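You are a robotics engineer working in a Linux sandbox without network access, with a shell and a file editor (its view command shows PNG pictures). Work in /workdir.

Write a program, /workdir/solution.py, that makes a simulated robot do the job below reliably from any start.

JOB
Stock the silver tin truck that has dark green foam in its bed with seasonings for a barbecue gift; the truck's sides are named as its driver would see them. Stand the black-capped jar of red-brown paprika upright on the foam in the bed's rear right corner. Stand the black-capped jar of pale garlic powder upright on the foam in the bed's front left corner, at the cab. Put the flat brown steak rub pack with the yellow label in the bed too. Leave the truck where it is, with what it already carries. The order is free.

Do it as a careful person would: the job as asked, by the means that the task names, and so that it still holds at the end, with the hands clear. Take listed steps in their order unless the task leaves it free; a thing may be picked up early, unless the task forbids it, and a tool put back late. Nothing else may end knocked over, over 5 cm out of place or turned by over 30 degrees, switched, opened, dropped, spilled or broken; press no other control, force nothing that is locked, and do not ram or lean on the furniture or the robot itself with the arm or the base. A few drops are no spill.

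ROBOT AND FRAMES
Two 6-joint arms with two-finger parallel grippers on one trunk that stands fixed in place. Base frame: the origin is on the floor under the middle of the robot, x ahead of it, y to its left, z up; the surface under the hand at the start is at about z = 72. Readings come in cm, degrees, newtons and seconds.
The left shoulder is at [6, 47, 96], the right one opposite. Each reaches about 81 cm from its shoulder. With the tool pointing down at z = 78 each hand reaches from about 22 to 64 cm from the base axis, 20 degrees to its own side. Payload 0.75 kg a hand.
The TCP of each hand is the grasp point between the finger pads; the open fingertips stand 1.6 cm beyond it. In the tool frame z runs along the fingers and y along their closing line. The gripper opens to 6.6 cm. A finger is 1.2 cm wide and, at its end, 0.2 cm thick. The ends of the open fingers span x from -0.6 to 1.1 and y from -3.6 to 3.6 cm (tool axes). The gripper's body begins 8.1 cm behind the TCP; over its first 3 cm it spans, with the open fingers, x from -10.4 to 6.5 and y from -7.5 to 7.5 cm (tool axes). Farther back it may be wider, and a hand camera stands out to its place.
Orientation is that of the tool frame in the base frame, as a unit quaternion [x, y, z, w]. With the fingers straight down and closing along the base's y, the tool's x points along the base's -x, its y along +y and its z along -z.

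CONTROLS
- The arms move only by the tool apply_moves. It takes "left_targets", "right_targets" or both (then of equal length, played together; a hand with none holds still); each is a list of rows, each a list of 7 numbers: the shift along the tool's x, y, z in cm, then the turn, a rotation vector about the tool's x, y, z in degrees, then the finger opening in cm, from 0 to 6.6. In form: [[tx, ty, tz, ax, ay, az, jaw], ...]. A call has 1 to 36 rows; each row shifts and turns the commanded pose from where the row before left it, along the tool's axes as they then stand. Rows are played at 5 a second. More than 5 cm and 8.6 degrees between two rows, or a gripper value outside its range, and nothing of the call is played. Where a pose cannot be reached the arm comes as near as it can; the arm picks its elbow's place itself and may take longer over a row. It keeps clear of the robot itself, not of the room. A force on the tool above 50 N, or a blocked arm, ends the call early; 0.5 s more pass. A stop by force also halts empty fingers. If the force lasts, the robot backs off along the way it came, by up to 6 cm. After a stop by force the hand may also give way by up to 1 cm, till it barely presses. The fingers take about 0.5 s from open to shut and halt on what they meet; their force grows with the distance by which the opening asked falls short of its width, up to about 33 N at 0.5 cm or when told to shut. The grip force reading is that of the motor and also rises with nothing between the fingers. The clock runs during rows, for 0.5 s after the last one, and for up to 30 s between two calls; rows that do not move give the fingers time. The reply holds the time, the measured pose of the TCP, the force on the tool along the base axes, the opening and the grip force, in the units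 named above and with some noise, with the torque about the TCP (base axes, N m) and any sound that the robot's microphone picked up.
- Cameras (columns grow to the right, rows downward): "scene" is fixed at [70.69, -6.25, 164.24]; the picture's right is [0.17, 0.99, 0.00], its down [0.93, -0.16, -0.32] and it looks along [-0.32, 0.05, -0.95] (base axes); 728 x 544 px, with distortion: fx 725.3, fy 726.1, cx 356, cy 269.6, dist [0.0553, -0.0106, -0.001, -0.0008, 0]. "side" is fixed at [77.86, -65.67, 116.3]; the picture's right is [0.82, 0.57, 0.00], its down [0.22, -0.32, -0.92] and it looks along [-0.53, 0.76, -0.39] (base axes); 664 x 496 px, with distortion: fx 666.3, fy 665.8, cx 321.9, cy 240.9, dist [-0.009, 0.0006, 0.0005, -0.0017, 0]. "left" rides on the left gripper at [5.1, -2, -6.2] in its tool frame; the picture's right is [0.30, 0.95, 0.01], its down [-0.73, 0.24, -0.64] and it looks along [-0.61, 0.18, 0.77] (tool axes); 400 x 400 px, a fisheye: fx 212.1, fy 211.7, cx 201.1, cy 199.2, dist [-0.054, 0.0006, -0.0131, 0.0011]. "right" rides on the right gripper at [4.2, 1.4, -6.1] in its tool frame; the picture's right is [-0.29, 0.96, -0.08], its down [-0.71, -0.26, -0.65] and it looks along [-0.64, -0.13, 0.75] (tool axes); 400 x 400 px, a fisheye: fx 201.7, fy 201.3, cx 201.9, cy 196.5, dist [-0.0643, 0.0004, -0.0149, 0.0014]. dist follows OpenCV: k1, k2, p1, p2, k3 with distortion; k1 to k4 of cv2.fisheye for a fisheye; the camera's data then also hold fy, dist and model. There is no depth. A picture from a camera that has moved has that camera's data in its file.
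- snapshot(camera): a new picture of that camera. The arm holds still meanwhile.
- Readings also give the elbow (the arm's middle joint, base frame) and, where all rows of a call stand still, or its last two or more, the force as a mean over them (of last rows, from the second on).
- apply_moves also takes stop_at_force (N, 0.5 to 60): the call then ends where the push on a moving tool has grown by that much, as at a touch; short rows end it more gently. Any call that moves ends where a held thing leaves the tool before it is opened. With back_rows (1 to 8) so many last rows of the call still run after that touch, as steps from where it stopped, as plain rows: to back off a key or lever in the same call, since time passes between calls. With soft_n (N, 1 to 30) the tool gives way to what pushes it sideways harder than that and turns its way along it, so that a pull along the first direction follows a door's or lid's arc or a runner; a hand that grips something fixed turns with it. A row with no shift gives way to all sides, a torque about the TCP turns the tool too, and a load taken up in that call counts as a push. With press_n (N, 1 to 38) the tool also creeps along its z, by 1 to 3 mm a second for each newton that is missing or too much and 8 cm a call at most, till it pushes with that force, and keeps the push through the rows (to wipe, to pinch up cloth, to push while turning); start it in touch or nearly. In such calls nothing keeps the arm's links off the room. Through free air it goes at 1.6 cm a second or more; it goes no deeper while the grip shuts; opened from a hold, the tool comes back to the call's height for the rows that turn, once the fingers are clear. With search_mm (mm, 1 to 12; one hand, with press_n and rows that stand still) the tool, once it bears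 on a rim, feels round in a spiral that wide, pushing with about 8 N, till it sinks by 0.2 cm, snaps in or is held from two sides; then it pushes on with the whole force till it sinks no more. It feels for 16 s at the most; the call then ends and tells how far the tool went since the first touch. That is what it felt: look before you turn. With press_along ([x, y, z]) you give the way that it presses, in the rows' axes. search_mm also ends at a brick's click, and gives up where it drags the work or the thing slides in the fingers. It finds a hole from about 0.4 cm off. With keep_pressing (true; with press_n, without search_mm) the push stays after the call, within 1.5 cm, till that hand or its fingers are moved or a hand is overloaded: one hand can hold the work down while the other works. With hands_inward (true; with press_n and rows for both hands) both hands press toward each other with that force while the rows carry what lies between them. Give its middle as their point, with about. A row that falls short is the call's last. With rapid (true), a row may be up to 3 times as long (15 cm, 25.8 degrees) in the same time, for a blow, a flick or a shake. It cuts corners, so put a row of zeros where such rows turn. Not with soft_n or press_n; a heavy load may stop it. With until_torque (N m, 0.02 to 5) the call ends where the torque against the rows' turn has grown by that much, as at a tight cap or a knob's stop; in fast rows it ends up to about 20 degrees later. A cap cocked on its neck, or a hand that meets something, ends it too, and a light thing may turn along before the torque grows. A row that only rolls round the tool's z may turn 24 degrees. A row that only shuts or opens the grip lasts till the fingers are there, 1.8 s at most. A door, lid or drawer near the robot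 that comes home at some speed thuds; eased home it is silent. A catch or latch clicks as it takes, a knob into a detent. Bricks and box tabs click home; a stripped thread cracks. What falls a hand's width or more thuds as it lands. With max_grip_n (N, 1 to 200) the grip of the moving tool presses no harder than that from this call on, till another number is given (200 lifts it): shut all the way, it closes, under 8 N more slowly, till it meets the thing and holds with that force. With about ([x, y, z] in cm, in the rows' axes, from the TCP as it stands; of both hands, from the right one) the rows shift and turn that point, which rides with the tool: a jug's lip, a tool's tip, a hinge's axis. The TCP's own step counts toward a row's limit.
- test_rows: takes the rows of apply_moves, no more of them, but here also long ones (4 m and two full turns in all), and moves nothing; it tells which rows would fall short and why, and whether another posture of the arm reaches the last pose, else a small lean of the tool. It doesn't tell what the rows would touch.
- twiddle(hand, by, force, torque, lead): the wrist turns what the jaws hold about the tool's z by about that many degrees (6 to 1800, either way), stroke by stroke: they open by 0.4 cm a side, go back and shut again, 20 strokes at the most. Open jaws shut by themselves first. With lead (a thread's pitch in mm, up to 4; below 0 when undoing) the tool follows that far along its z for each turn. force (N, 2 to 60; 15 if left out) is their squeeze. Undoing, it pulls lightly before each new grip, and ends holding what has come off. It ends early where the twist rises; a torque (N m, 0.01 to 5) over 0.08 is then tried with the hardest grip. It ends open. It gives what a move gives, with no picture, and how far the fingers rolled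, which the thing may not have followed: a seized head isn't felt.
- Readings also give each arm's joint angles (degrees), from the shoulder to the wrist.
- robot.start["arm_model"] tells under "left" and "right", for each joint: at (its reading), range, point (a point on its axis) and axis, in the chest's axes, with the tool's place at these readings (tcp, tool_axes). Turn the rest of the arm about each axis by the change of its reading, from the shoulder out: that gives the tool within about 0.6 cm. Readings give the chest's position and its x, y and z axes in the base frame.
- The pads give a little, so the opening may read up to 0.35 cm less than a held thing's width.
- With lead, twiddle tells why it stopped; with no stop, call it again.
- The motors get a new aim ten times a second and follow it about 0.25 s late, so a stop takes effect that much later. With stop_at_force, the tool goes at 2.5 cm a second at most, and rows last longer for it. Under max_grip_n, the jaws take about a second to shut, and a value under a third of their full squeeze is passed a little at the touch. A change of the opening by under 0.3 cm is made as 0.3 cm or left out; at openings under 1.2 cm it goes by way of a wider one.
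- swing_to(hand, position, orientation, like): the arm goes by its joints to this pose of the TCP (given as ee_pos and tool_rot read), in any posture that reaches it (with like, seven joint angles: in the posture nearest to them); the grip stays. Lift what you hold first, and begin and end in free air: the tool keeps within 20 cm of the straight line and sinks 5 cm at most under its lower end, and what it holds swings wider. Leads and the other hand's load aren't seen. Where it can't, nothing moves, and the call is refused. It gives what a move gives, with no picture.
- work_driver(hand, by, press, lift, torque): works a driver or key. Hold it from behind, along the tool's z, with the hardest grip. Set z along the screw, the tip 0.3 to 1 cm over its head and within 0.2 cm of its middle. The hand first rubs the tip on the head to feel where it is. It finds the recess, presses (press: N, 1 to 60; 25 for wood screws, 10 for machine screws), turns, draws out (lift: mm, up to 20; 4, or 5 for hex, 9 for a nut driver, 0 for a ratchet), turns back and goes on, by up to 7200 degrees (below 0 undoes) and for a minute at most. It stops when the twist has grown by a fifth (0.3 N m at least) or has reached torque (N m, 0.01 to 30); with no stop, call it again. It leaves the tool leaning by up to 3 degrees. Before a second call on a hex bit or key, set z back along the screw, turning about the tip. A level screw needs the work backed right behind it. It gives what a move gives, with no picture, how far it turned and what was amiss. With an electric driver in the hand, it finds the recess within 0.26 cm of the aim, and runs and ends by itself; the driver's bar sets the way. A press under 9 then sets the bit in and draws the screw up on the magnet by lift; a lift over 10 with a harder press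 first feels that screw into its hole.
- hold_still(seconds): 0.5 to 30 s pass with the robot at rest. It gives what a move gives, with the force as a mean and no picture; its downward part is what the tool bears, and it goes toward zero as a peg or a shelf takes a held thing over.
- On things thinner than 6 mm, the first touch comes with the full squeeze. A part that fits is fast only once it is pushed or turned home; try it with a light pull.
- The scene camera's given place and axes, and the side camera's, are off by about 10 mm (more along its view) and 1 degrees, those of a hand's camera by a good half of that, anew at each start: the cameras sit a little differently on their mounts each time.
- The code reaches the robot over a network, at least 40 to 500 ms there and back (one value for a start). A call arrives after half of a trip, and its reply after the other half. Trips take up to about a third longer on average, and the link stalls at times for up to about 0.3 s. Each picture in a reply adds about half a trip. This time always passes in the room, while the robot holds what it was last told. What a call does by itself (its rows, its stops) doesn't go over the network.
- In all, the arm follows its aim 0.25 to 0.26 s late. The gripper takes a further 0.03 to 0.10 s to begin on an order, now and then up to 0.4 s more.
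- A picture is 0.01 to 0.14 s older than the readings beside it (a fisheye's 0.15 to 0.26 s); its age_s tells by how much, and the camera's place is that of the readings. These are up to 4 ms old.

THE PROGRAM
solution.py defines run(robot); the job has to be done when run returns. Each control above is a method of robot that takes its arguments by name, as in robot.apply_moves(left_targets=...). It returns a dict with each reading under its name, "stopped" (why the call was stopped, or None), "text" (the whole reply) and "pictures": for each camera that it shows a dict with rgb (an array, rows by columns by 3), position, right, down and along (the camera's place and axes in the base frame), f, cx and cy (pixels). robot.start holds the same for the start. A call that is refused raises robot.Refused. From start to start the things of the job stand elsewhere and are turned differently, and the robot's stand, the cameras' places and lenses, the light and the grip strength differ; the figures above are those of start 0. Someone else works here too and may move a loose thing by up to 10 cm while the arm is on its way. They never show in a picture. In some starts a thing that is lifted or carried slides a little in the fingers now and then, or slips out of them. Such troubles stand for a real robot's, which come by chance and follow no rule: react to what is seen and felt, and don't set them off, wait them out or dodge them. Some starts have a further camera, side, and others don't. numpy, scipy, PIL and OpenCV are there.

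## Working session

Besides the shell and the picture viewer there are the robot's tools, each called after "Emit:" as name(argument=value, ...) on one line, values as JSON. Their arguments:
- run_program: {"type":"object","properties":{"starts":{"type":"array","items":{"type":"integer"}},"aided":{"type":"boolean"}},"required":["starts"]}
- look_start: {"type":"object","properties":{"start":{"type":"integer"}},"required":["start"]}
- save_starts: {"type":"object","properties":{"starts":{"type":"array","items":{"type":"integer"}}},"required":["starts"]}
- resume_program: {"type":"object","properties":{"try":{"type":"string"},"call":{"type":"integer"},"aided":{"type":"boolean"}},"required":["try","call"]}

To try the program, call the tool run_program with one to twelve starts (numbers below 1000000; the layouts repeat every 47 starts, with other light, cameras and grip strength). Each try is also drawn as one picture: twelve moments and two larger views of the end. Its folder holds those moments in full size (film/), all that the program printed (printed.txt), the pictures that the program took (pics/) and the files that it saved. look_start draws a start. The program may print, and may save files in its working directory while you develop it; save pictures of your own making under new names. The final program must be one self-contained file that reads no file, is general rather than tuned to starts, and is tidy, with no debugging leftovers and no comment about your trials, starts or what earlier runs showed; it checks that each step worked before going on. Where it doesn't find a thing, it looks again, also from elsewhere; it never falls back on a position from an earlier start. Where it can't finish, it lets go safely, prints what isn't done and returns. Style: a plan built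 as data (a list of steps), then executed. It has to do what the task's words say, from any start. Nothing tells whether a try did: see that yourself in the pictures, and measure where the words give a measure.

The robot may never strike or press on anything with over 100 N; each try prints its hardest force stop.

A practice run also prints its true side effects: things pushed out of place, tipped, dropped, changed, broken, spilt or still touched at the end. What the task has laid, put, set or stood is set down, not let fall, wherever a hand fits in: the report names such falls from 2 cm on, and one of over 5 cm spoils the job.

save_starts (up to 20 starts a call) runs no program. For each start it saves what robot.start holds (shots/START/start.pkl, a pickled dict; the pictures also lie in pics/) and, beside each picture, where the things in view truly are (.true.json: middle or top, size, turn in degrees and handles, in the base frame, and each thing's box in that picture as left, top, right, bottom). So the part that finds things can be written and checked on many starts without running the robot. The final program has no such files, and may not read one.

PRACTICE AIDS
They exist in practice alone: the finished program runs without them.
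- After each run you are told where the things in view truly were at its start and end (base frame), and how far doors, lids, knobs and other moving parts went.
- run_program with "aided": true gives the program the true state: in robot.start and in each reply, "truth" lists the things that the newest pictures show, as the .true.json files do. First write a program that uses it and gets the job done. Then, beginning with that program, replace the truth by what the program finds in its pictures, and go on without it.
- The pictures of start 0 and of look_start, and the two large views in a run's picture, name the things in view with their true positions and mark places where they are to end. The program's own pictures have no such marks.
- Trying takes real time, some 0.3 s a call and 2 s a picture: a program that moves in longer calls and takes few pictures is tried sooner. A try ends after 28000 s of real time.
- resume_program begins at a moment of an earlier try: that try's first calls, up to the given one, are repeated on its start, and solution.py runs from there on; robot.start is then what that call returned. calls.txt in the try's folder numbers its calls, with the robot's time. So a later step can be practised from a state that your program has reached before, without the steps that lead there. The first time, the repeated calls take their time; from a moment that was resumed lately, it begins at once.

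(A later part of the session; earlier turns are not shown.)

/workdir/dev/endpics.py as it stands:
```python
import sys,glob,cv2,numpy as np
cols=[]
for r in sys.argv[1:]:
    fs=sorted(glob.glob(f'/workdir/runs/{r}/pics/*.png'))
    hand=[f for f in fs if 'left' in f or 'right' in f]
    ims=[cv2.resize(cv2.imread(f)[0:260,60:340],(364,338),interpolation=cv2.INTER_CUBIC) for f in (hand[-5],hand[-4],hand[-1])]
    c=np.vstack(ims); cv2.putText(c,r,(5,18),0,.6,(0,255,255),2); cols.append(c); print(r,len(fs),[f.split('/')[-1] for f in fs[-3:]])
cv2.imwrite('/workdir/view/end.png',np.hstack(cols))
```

View /workdir/view/end.png

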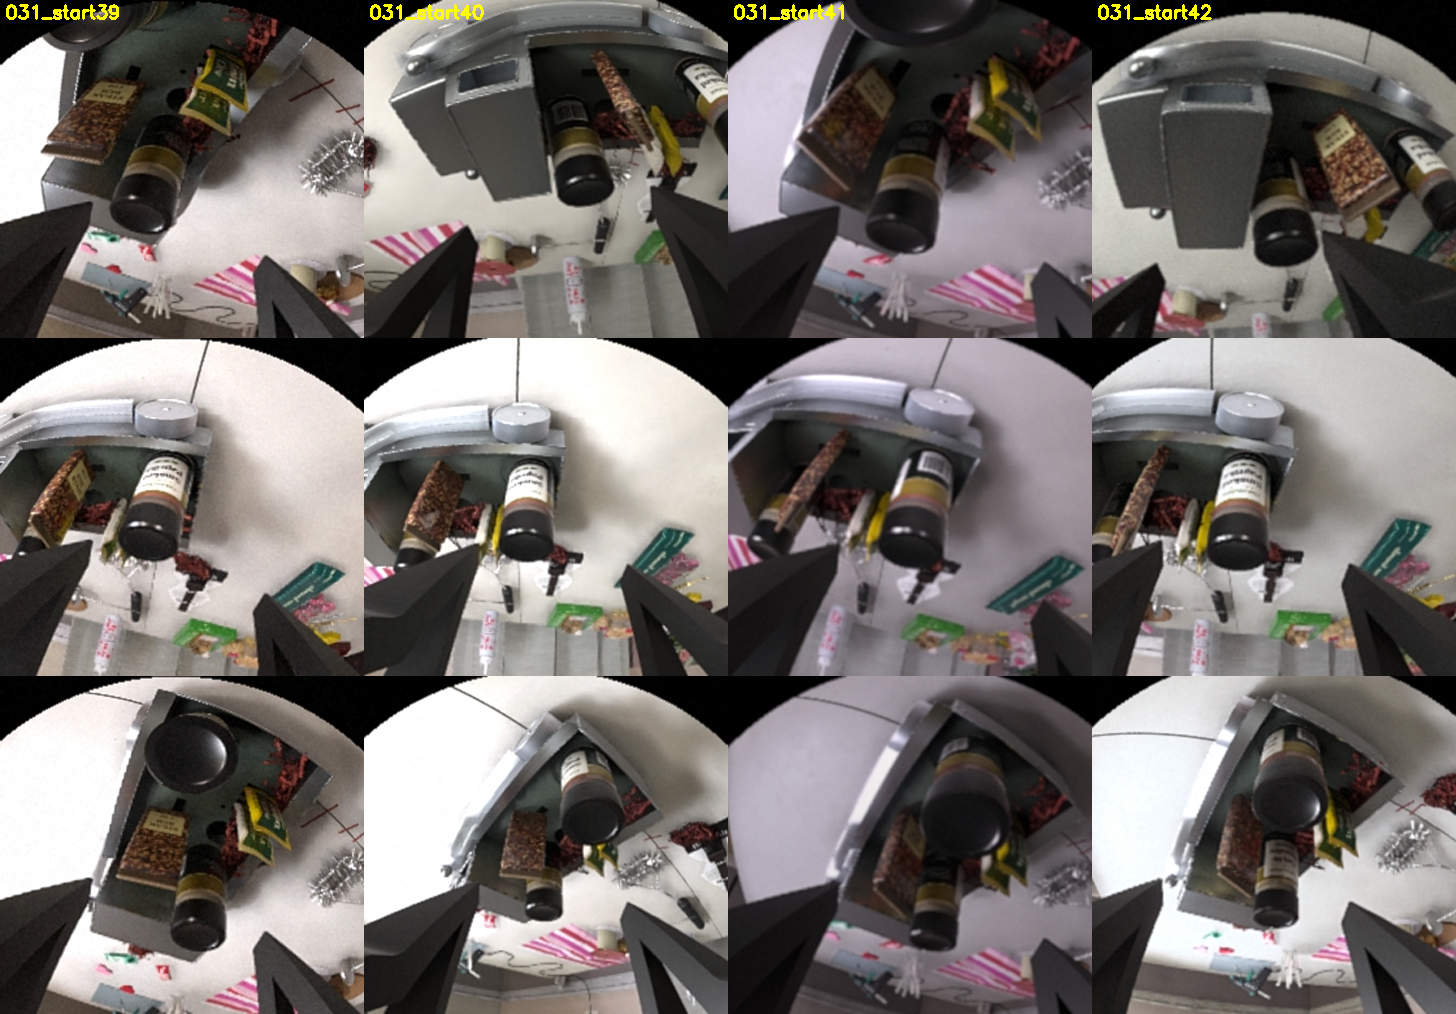

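View /workdir/runs/031_start41/film.png

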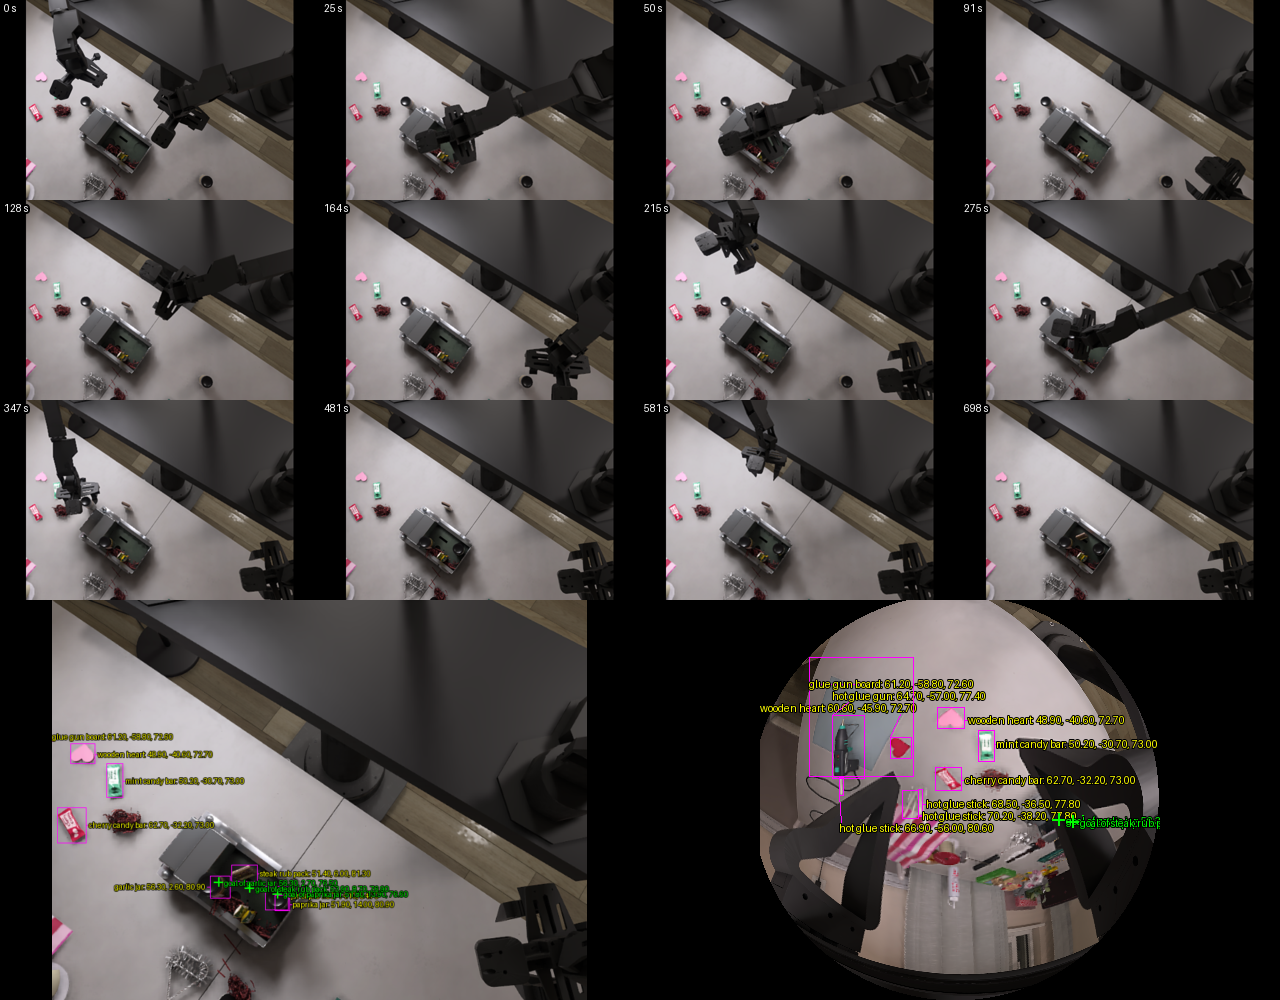

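Emit:
run_program(starts=[43,44,45,46], aided=false)

```text
start 43: the program ran to its end; ended at 456 s after 182 calls; force stops 0; side effects: none; picture: runs/032_start43/film.png
truly, at the start (base frame, cm): paprika jar middle [39.6, -27.1, 74.3], turned -35.0 degrees; truck bed's rear right corner top [44.0, 12.9, 74.4], turned -84.0 degrees; garlic jar middle [40.4, 24.1, 74.6], turned -86.0 degrees; truck bed's front left corner top [50.0, 2.7, 74.2], turned -84.0 degrees; steak rub pack middle [32.1, -17.5, 74.5], turned -153.0 degrees; gift truck bed top [46.9, 8.0, 74.7], turned -84.0 degrees; jar cap middle [40.4, 24.1, 78.5], turned -86.0 degrees; jar cap middle [39.6, -27.1, 77.9], turned -35.0 degrees; lemon candy bar middle [50.1, 11.0, 77.1], turned 1.0 degrees; gift truck rear right wheel middle [40.0, 11.6, 72.6], turned to -0.0 degrees (shut 0.0, open 360.0); cocoa candy bar middle [50.3, 9.3, 77.1], turned 12.0 degrees; paper shred tuft middle [50.6, 13.9, 75.2]; gift truck front right wheel middle [41.9, -7.0, 72.6], turned to -0.0 degrees (shut 0.0, open 360.0); floral foam block middle [46.9, 8.0, 73.2], turned -84.0 degrees; paper shred tuft middle [52.4, 5.6, 76.8]; paper shred tuft middle [48.9, -25.8, 71.2]
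truly, at the end (base frame, cm): paprika jar middle [44.0, 12.8, 78.5], turned 85.0 degrees; truck bed's rear right corner top [44.0, 12.6, 74.4], turned -84.0 degrees; garlic jar middle [50.1, 2.4, 78.6], turned 178.0 degrees; truck bed's front left corner top [50.1, 2.4, 74.2], turned -84.0 degrees; steak rub pack middle [45.1, 5.4, 78.9], turned 156.0 degrees; gift truck bed top [46.9, 7.8, 74.7], turned -84.0 degrees; glue gun switch middle [58.1, -58.7, 79.4], slid to 0.0 (shut 0.0, open 0.8); wooden heart middle [46.0, -41.1, 70.5], turned -111.0 degrees; stick-on gift bow middle [47.4, 52.1, 71.2], turned -38.0 degrees; mint candy bar middle [41.9, -36.1, 70.8], turned -121.0 degrees; hot glue stick middle [59.6, -58.0, 78.3], turned 52.0 degrees; wooden heart middle [51.4, -47.9, 70.5], turned -83.0 degrees; hot glue gun middle [57.4, -59.1, 75.2], turned 26.0 degrees; cherry candy bar middle [54.9, -41.4, 70.8], turned -46.0 degrees; hot glue stick middle [63.5, -44.2, 75.5], turned -173.0 degrees; box lid middle [59.6, 64.1, 78.8], turned -118.0 degrees
truly, parts that move: gift truck rear right wheel turns from 0 (shut) to 360 (open) degrees: -0 at the start, -0 to 5.7 on the way, 5.7 at the end; gift truck front right wheel turns from 0 (shut) to 360 (open) degrees: -0 at the start, -0 to 5.7 on the way, 5.7 at the end; gift truck front left wheel turns from 0 (shut) to 360 (open) degrees: -0 at the start, -0 to 5.8 on the way, 5.7 at the end; glue gun switch slides from 0 (shut) to 8 (open) mm: 0 at the start, 0 to 0 on the way, 0 at the end; gift truck rear left wheel turns from 0 (shut) to 360 (open) degrees: -0 at the start, -0 to 5.8 on the way, 5.7 at the end

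start 44: the program ran to its end; ended at 534 s after 216 calls; force stops 0; side effects: none; picture: runs/032_start44/film.png
truly, at the start (base frame, cm): paprika jar middle [49.3, -26.4, 76.2], turned -110.0 degrees; truck bed's rear right corner top [52.2, -0.6, 75.9], turned -92.0 degrees; garlic jar middle [43.8, 26.8, 76.1], turned -22.0 degrees; truck bed's front left corner top [56.7, -11.6, 75.7], turned -92.0 degrees; steak rub pack middle [31.2, -14.6, 76.1], turned 28.0 degrees; gift truck bed top [54.4, -5.8, 76.2], turned -92.0 degrees; jar cap middle [49.3, -26.4, 80.2], turned -110.0 degrees; gift truck front right wheel middle [47.2, -20.0, 74.1], turned to 0.0 degrees (shut 0.0, open 360.0); tin gift truck middle [54.1, -11.0, 77.9], turned -92.0 degrees; gift truck rear right wheel middle [48.1, -1.3, 74.1], turned to 0.0 degrees (shut 0.0, open 360.0); jar cap middle [43.8, 26.8, 79.9], turned -22.0 degrees; cocoa candy bar middle [57.9, -5.1, 78.6], turned -36.0 degrees; floral foam block middle [54.4, -5.8, 74.7], turned -92.0 degrees; paper shred tuft middle [59.5, -9.0, 78.3]; lemon candy bar middle [58.0, -3.4, 78.6], turned -41.0 degrees; paper shred tuft middle [58.9, -0.5, 76.6]
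truly, at the end (base frame, cm): paprika jar middle [52.3, 1.0, 80.4], turned -141.0 degrees; truck bed's rear right corner top [52.4, 0.4, 75.9], turned -93.0 degrees; garlic jar middle [56.9, -10.6, 80.1], turned -118.0 degrees; truck bed's front left corner top [56.9, -10.7, 75.7], turned -93.0 degrees; steak rub pack middle [52.3, -7.1, 80.6], turned 28.0 degrees; gift truck bed top [54.5, -4.9, 76.2], turned -93.0 degrees; mint candy bar middle [51.0, -46.4, 72.3], turned -111.0 degrees; box lid middle [65.8, 50.2, 80.4], turned -65.0 degrees; wooden heart middle [48.3, -60.9, 72.0], turned -28.0 degrees; paper shred tuft middle [56.8, -37.1, 72.6]; cherry candy bar middle [62.8, -47.0, 72.3], turned -83.0 degrees; stick-on gift bow middle [60.4, 35.3, 72.7], turned -114.0 degrees; gift box middle [65.8, 50.2, 76.1], turned -65.0 degrees; hot glue stick middle [68.5, -53.4, 77.0], turned 171.0 degrees; gift truck front right wheel middle [47.3, -19.0, 74.1], turned to -18.4 degrees (shut 0.0, open 360.0); hot glue stick middle [70.3, -52.0, 77.0], turned 82.0 degrees
truly, parts that move: gift truck front right wheel turns from 0 (shut) to 360 (open) degrees: 0 at the start, -18.4 to 0 on the way, -18.4 at the end; gift truck rear right wheel turns from 0 (shut) to 360 (open) degrees: 0 at the start, -21 to 0 on the way, -20.4 at the end; gift truck rear left wheel turns from 0 (shut) to 360 (open) degrees: 0 at the start, -20.3 to 0 on the way, -19.7 at the end; gift truck front left wheel turns from 0 (shut) to 360 (open) degrees: 0 at the start, -15.5 to 0 on the way, -15.5 at the end

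start 45: the program ran to its end; ended at 583 s after 219 calls; force stops 0; side effects: none; picture: runs/032_start45/film.png
truly, at the start (base frame, cm): paprika jar middle [46.2, -27.7, 76.0], turned 106.0 degrees; truck bed's rear right corner top [52.4, 9.2, 76.0], turned -94.0 degrees; garlic jar middle [47.2, 20.9, 76.1], turned 157.0 degrees; truck bed's front left corner top [56.6, -2.1, 75.8], turned -94.0 degrees; steak rub pack middle [33.2, -4.1, 76.1], turned -54.0 degrees; gift truck bed top [54.4, 3.8, 76.2], turned -94.0 degrees; jar cap middle [47.2, 20.9, 80.1], turned 157.0 degrees; gift truck rear right wheel middle [48.2, 8.6, 74.2], turned to -0.0 degrees (shut 0.0, open 360.0); lemon candy bar middle [58.2, 6.2, 78.7], turned 16.0 degrees; cocoa candy bar middle [58.0, 4.5, 78.7], turned 21.0 degrees; floral foam block middle [54.4, 3.8, 74.8], turned -94.0 degrees; paper shred tuft middle [59.1, 9.0, 76.7]; paper shred tuft middle [59.5, 0.5, 78.4]; jar cap middle [46.2, -27.7, 79.8], turned 106.0 degrees; gift truck rear left wheel middle [61.3, 7.7, 74.2], turned to -0.0 degrees (shut 0.0, open 360.0); gift truck front right wheel middle [46.8, -10.2, 74.2], turned to -0.0 degrees (shut 0.0, open 360.0)
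truly, at the end (base frame, cm): paprika jar middle [52.2, 8.8, 80.2], turned 137.0 degrees; truck bed's rear right corner top [52.3, 9.0, 75.9], turned -94.0 degrees; garlic jar middle [56.5, -2.3, 80.2], turned 63.0 degrees; truck bed's front left corner top [56.5, -2.2, 75.8], turned -94.0 degrees; steak rub pack middle [52.0, 1.3, 80.6], turned -34.0 degrees; gift truck bed top [54.4, 3.6, 76.2], turned -94.0 degrees; wooden heart middle [45.4, -43.9, 72.0], turned -134.0 degrees; mint candy bar middle [54.7, -35.0, 72.3], turned -128.0 degrees; glue gun switch middle [64.1, -61.5, 81.0], slid to 0.0 (shut 0.0, open 0.8); wooden heart middle [61.0, -46.1, 72.0], turned -147.0 degrees; hot glue stick middle [65.6, -60.9, 79.9], turned 50.0 degrees; hot glue stick middle [68.1, -41.3, 77.1], turned 150.0 degrees; paper shred tuft middle [55.9, -27.9, 72.7]; hot glue stick middle [68.7, -43.6, 77.1], turned -119.0 degrees; hot glue gun middle [63.4, -61.8, 76.7], turned 24.0 degrees; cherry candy bar middle [62.8, -37.5, 72.3], turned -115.0 degrees
truly, parts that move: gift truck rear right wheel turns from 0 (shut) to 360 (open) degrees: -0 at the start, -0 to 5.8 on the way, 5.7 at the end; gift truck rear left wheel turns from 0 (shut) to 360 (open) degrees: -0 at the start, -0 to 5.9 on the way, 5.7 at the end; gift truck front right wheel turns from 0 (shut) to 360 (open) degrees: -0 at the start, -0 to 5.6 on the way, 5.6 at the end; glue gun switch slides from 0 (shut) to 8 (open) mm: 0 at the start, 0 to 0 on the way, 0 at the end; gift truck front left wheel turns from 0 (shut) to 360 (open) degrees: -0 at the start, -0 to 5.6 on the way, 5.6 at the end

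start 46: the program ran to its end; ended at 480 s after 183 calls; force stops 0; side effects: none; picture: runs/032_start46/film.png
truly, at the start (base frame, cm): paprika jar middle [40.3, -12.0, 76.8], turned -73.0 degrees; truck bed's rear right corner top [40.6, 18.1, 76.9], turned -84.0 degrees; garlic jar middle [31.9, 29.5, 77.1], turned 86.0 degrees; truck bed's front left corner top [46.7, 7.7, 76.7], turned -84.0 degrees; steak rub pack middle [33.6, -3.9, 76.9], turned -72.0 degrees; gift truck bed top [43.5, 13.2, 77.2], turned -84.0 degrees; jar cap middle [40.3, -12.0, 80.4], turned -73.0 degrees; gift truck front right wheel middle [38.5, -2.0, 75.1], turned to -0.0 degrees (shut 0.0, open 360.0); tin gift truck middle [44.1, 7.9, 78.9], turned -84.0 degrees; jar cap middle [31.9, 29.5, 81.0], turned 86.0 degrees; paper shred tuft middle [50.5, -17.8, 73.6]; lemon candy bar middle [46.8, 16.2, 79.7], turned 5.0 degrees; nougat multipack middle [58.0, 42.5, 73.4], turned 5.0 degrees; paper shred tuft middle [49.1, 10.8, 79.3]; cocoa candy bar middle [47.0, 14.5, 79.7], turned 5.0 degrees; stick-on gift bow middle [45.1, 53.1, 73.6], turned -60.0 degrees
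truly, at the end (base frame, cm): paprika jar middle [41.0, 17.1, 81.0], turned -98.0 degrees; truck bed's rear right corner top [41.0, 17.1, 76.9], turned -85.0 degrees; garlic jar middle [46.9, 6.6, 81.1], turned -18.0 degrees; truck bed's front left corner top [47.0, 6.6, 76.7], turned -85.0 degrees; steak rub pack middle [41.6, 9.6, 81.5], turned -24.0 degrees; gift truck bed top [43.8, 12.2, 77.2], turned -85.0 degrees; wooden heart middle [44.9, -35.6, 72.9], turned -41.0 degrees; wooden heart middle [53.7, -38.7, 72.9], turned -114.0 degrees; jar cap middle [40.8, 17.2, 84.7], turned -98.0 degrees; hot glue stick middle [66.0, -48.7, 80.8], turned 60.0 degrees; nougat multipack middle [58.0, 42.5, 73.4], turned 5.0 degrees; hot glue gun middle [63.9, -50.0, 77.6], turned 34.0 degrees; foil heart bag middle [61.2, 48.9, 73.8], turned 5.0 degrees; glue gun trigger middle [64.0, -50.0, 76.1], turned to -0.0 degrees (shut 0.0, open 26.0); glue gun board middle [60.7, -52.3, 72.8], turned -84.0 degrees; mint candy bar middle [49.6, -25.2, 73.2], turned -94.0 degrees
truly, parts that move: gift truck front right wheel turns from 0 (shut) to 360 (open) degrees: -0 at the start, -0 to 20.6 on the way, 19.8 at the end; glue gun trigger turns from 0 (shut) to 26 (open) degrees: -0 at the start, -0 to -0 on the way, -0 at the end; gift truck rear right wheel turns from 0 (shut) to 360 (open) degrees: -0 at the start, -0 to 17.7 on the way, 16.9 at the end; gift truck rear left wheel turns from 0 (shut) to 360 (open) degrees: -0 at the start, -0 to 17.5 on the way, 16.7 at the end; gift truck front left wheel turns from 0 (shut) to 360 (open) degrees: -0 at the start, -0 to -0 on the way, -0 at the end
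```

```bash
cd /workdir && python3 dev/endpics.py 032_start43 032_start44 032_start45 032_start46; md5sum solution.py runs/030_start34/solution.py runs/032_start46/solution.py; tail -4 solution.py; grep -H . runs/03[0-2]_*/printed.txt
```

```text
032_start43 63 ['213_left.png', '215_left.png', '218_left.png']
032_start44 73 ['247_left.png', '253_right.png', '255_right.png']
032_start45 73 ['255_left.png', '257_left.png', '259_left.png']
032_start46 63 ['215_left.png', '218_left.png', '220_left.png']
d62fddf1de48577360536bf41f6435bd  solution.py
d62fddf1de48577360536bf41f6435bd  runs/030_start34/solution.py
d62fddf1de48577360536bf41f6435bd  runs/032_start46/solution.py


def run(robot):
    Job(robot).execute(PLAN)
runs/030_start37/printed.txt:Setback: the steak rub pack has shifted in the fingers.
runs/031_start41/printed.txt:Setback: the steak rub pack is no longer where it was.
runs/031_start41/printed.txt:Setback: the steak rub pack is no longer where it was.
runs/031_start42/printed.txt:Setback: the steak rub pack has shifted in the fingers.
```

View /workdir/view/end.png

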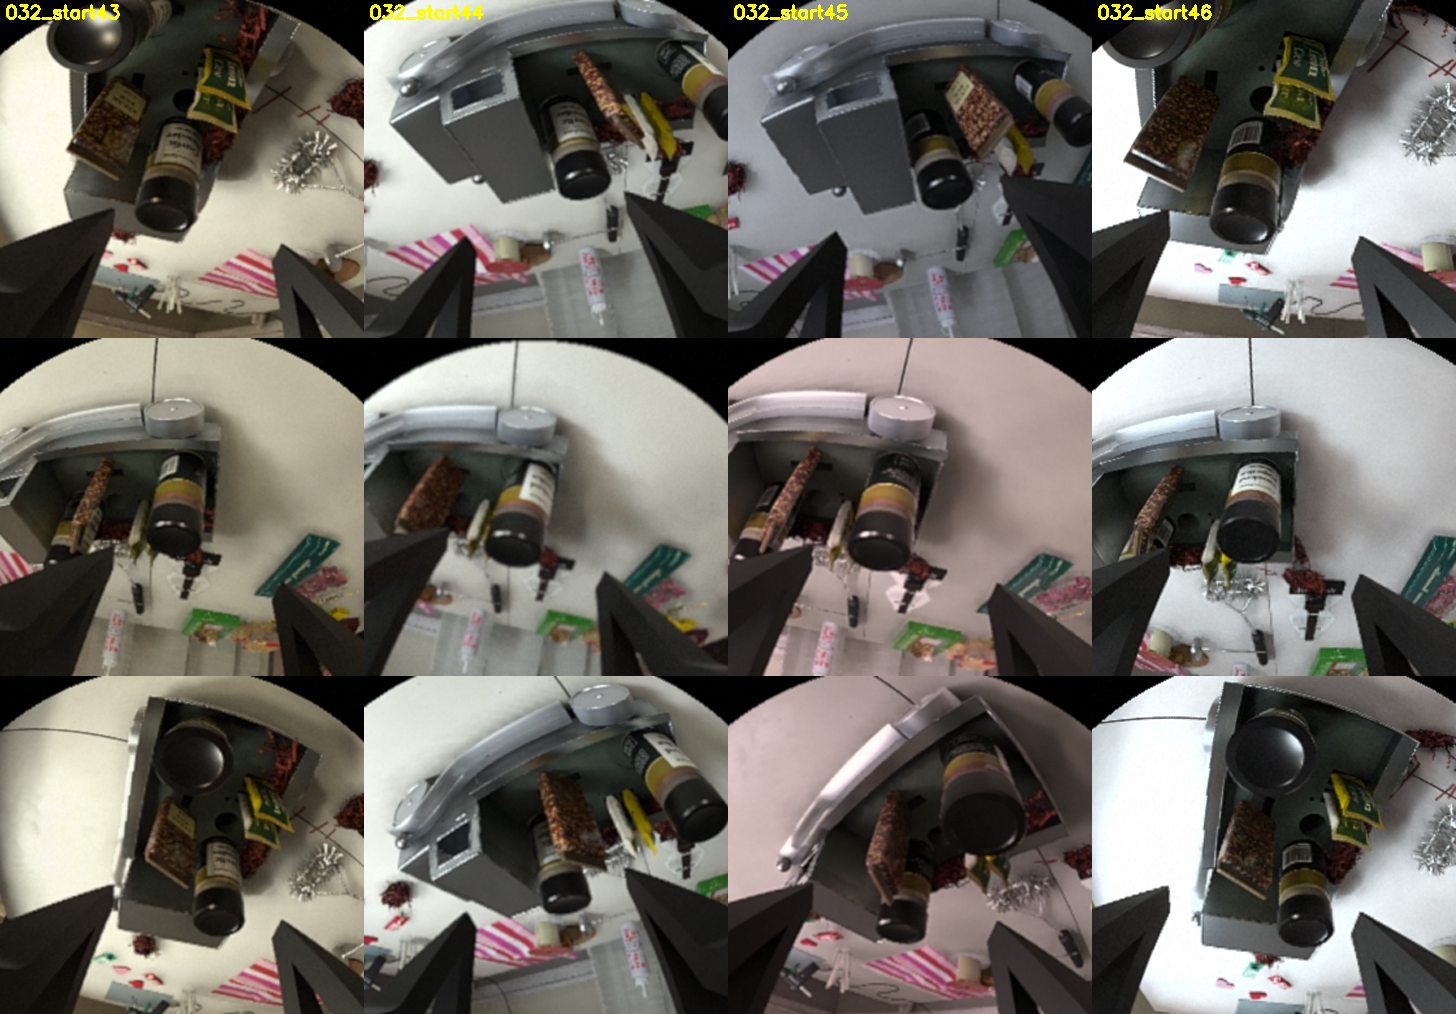

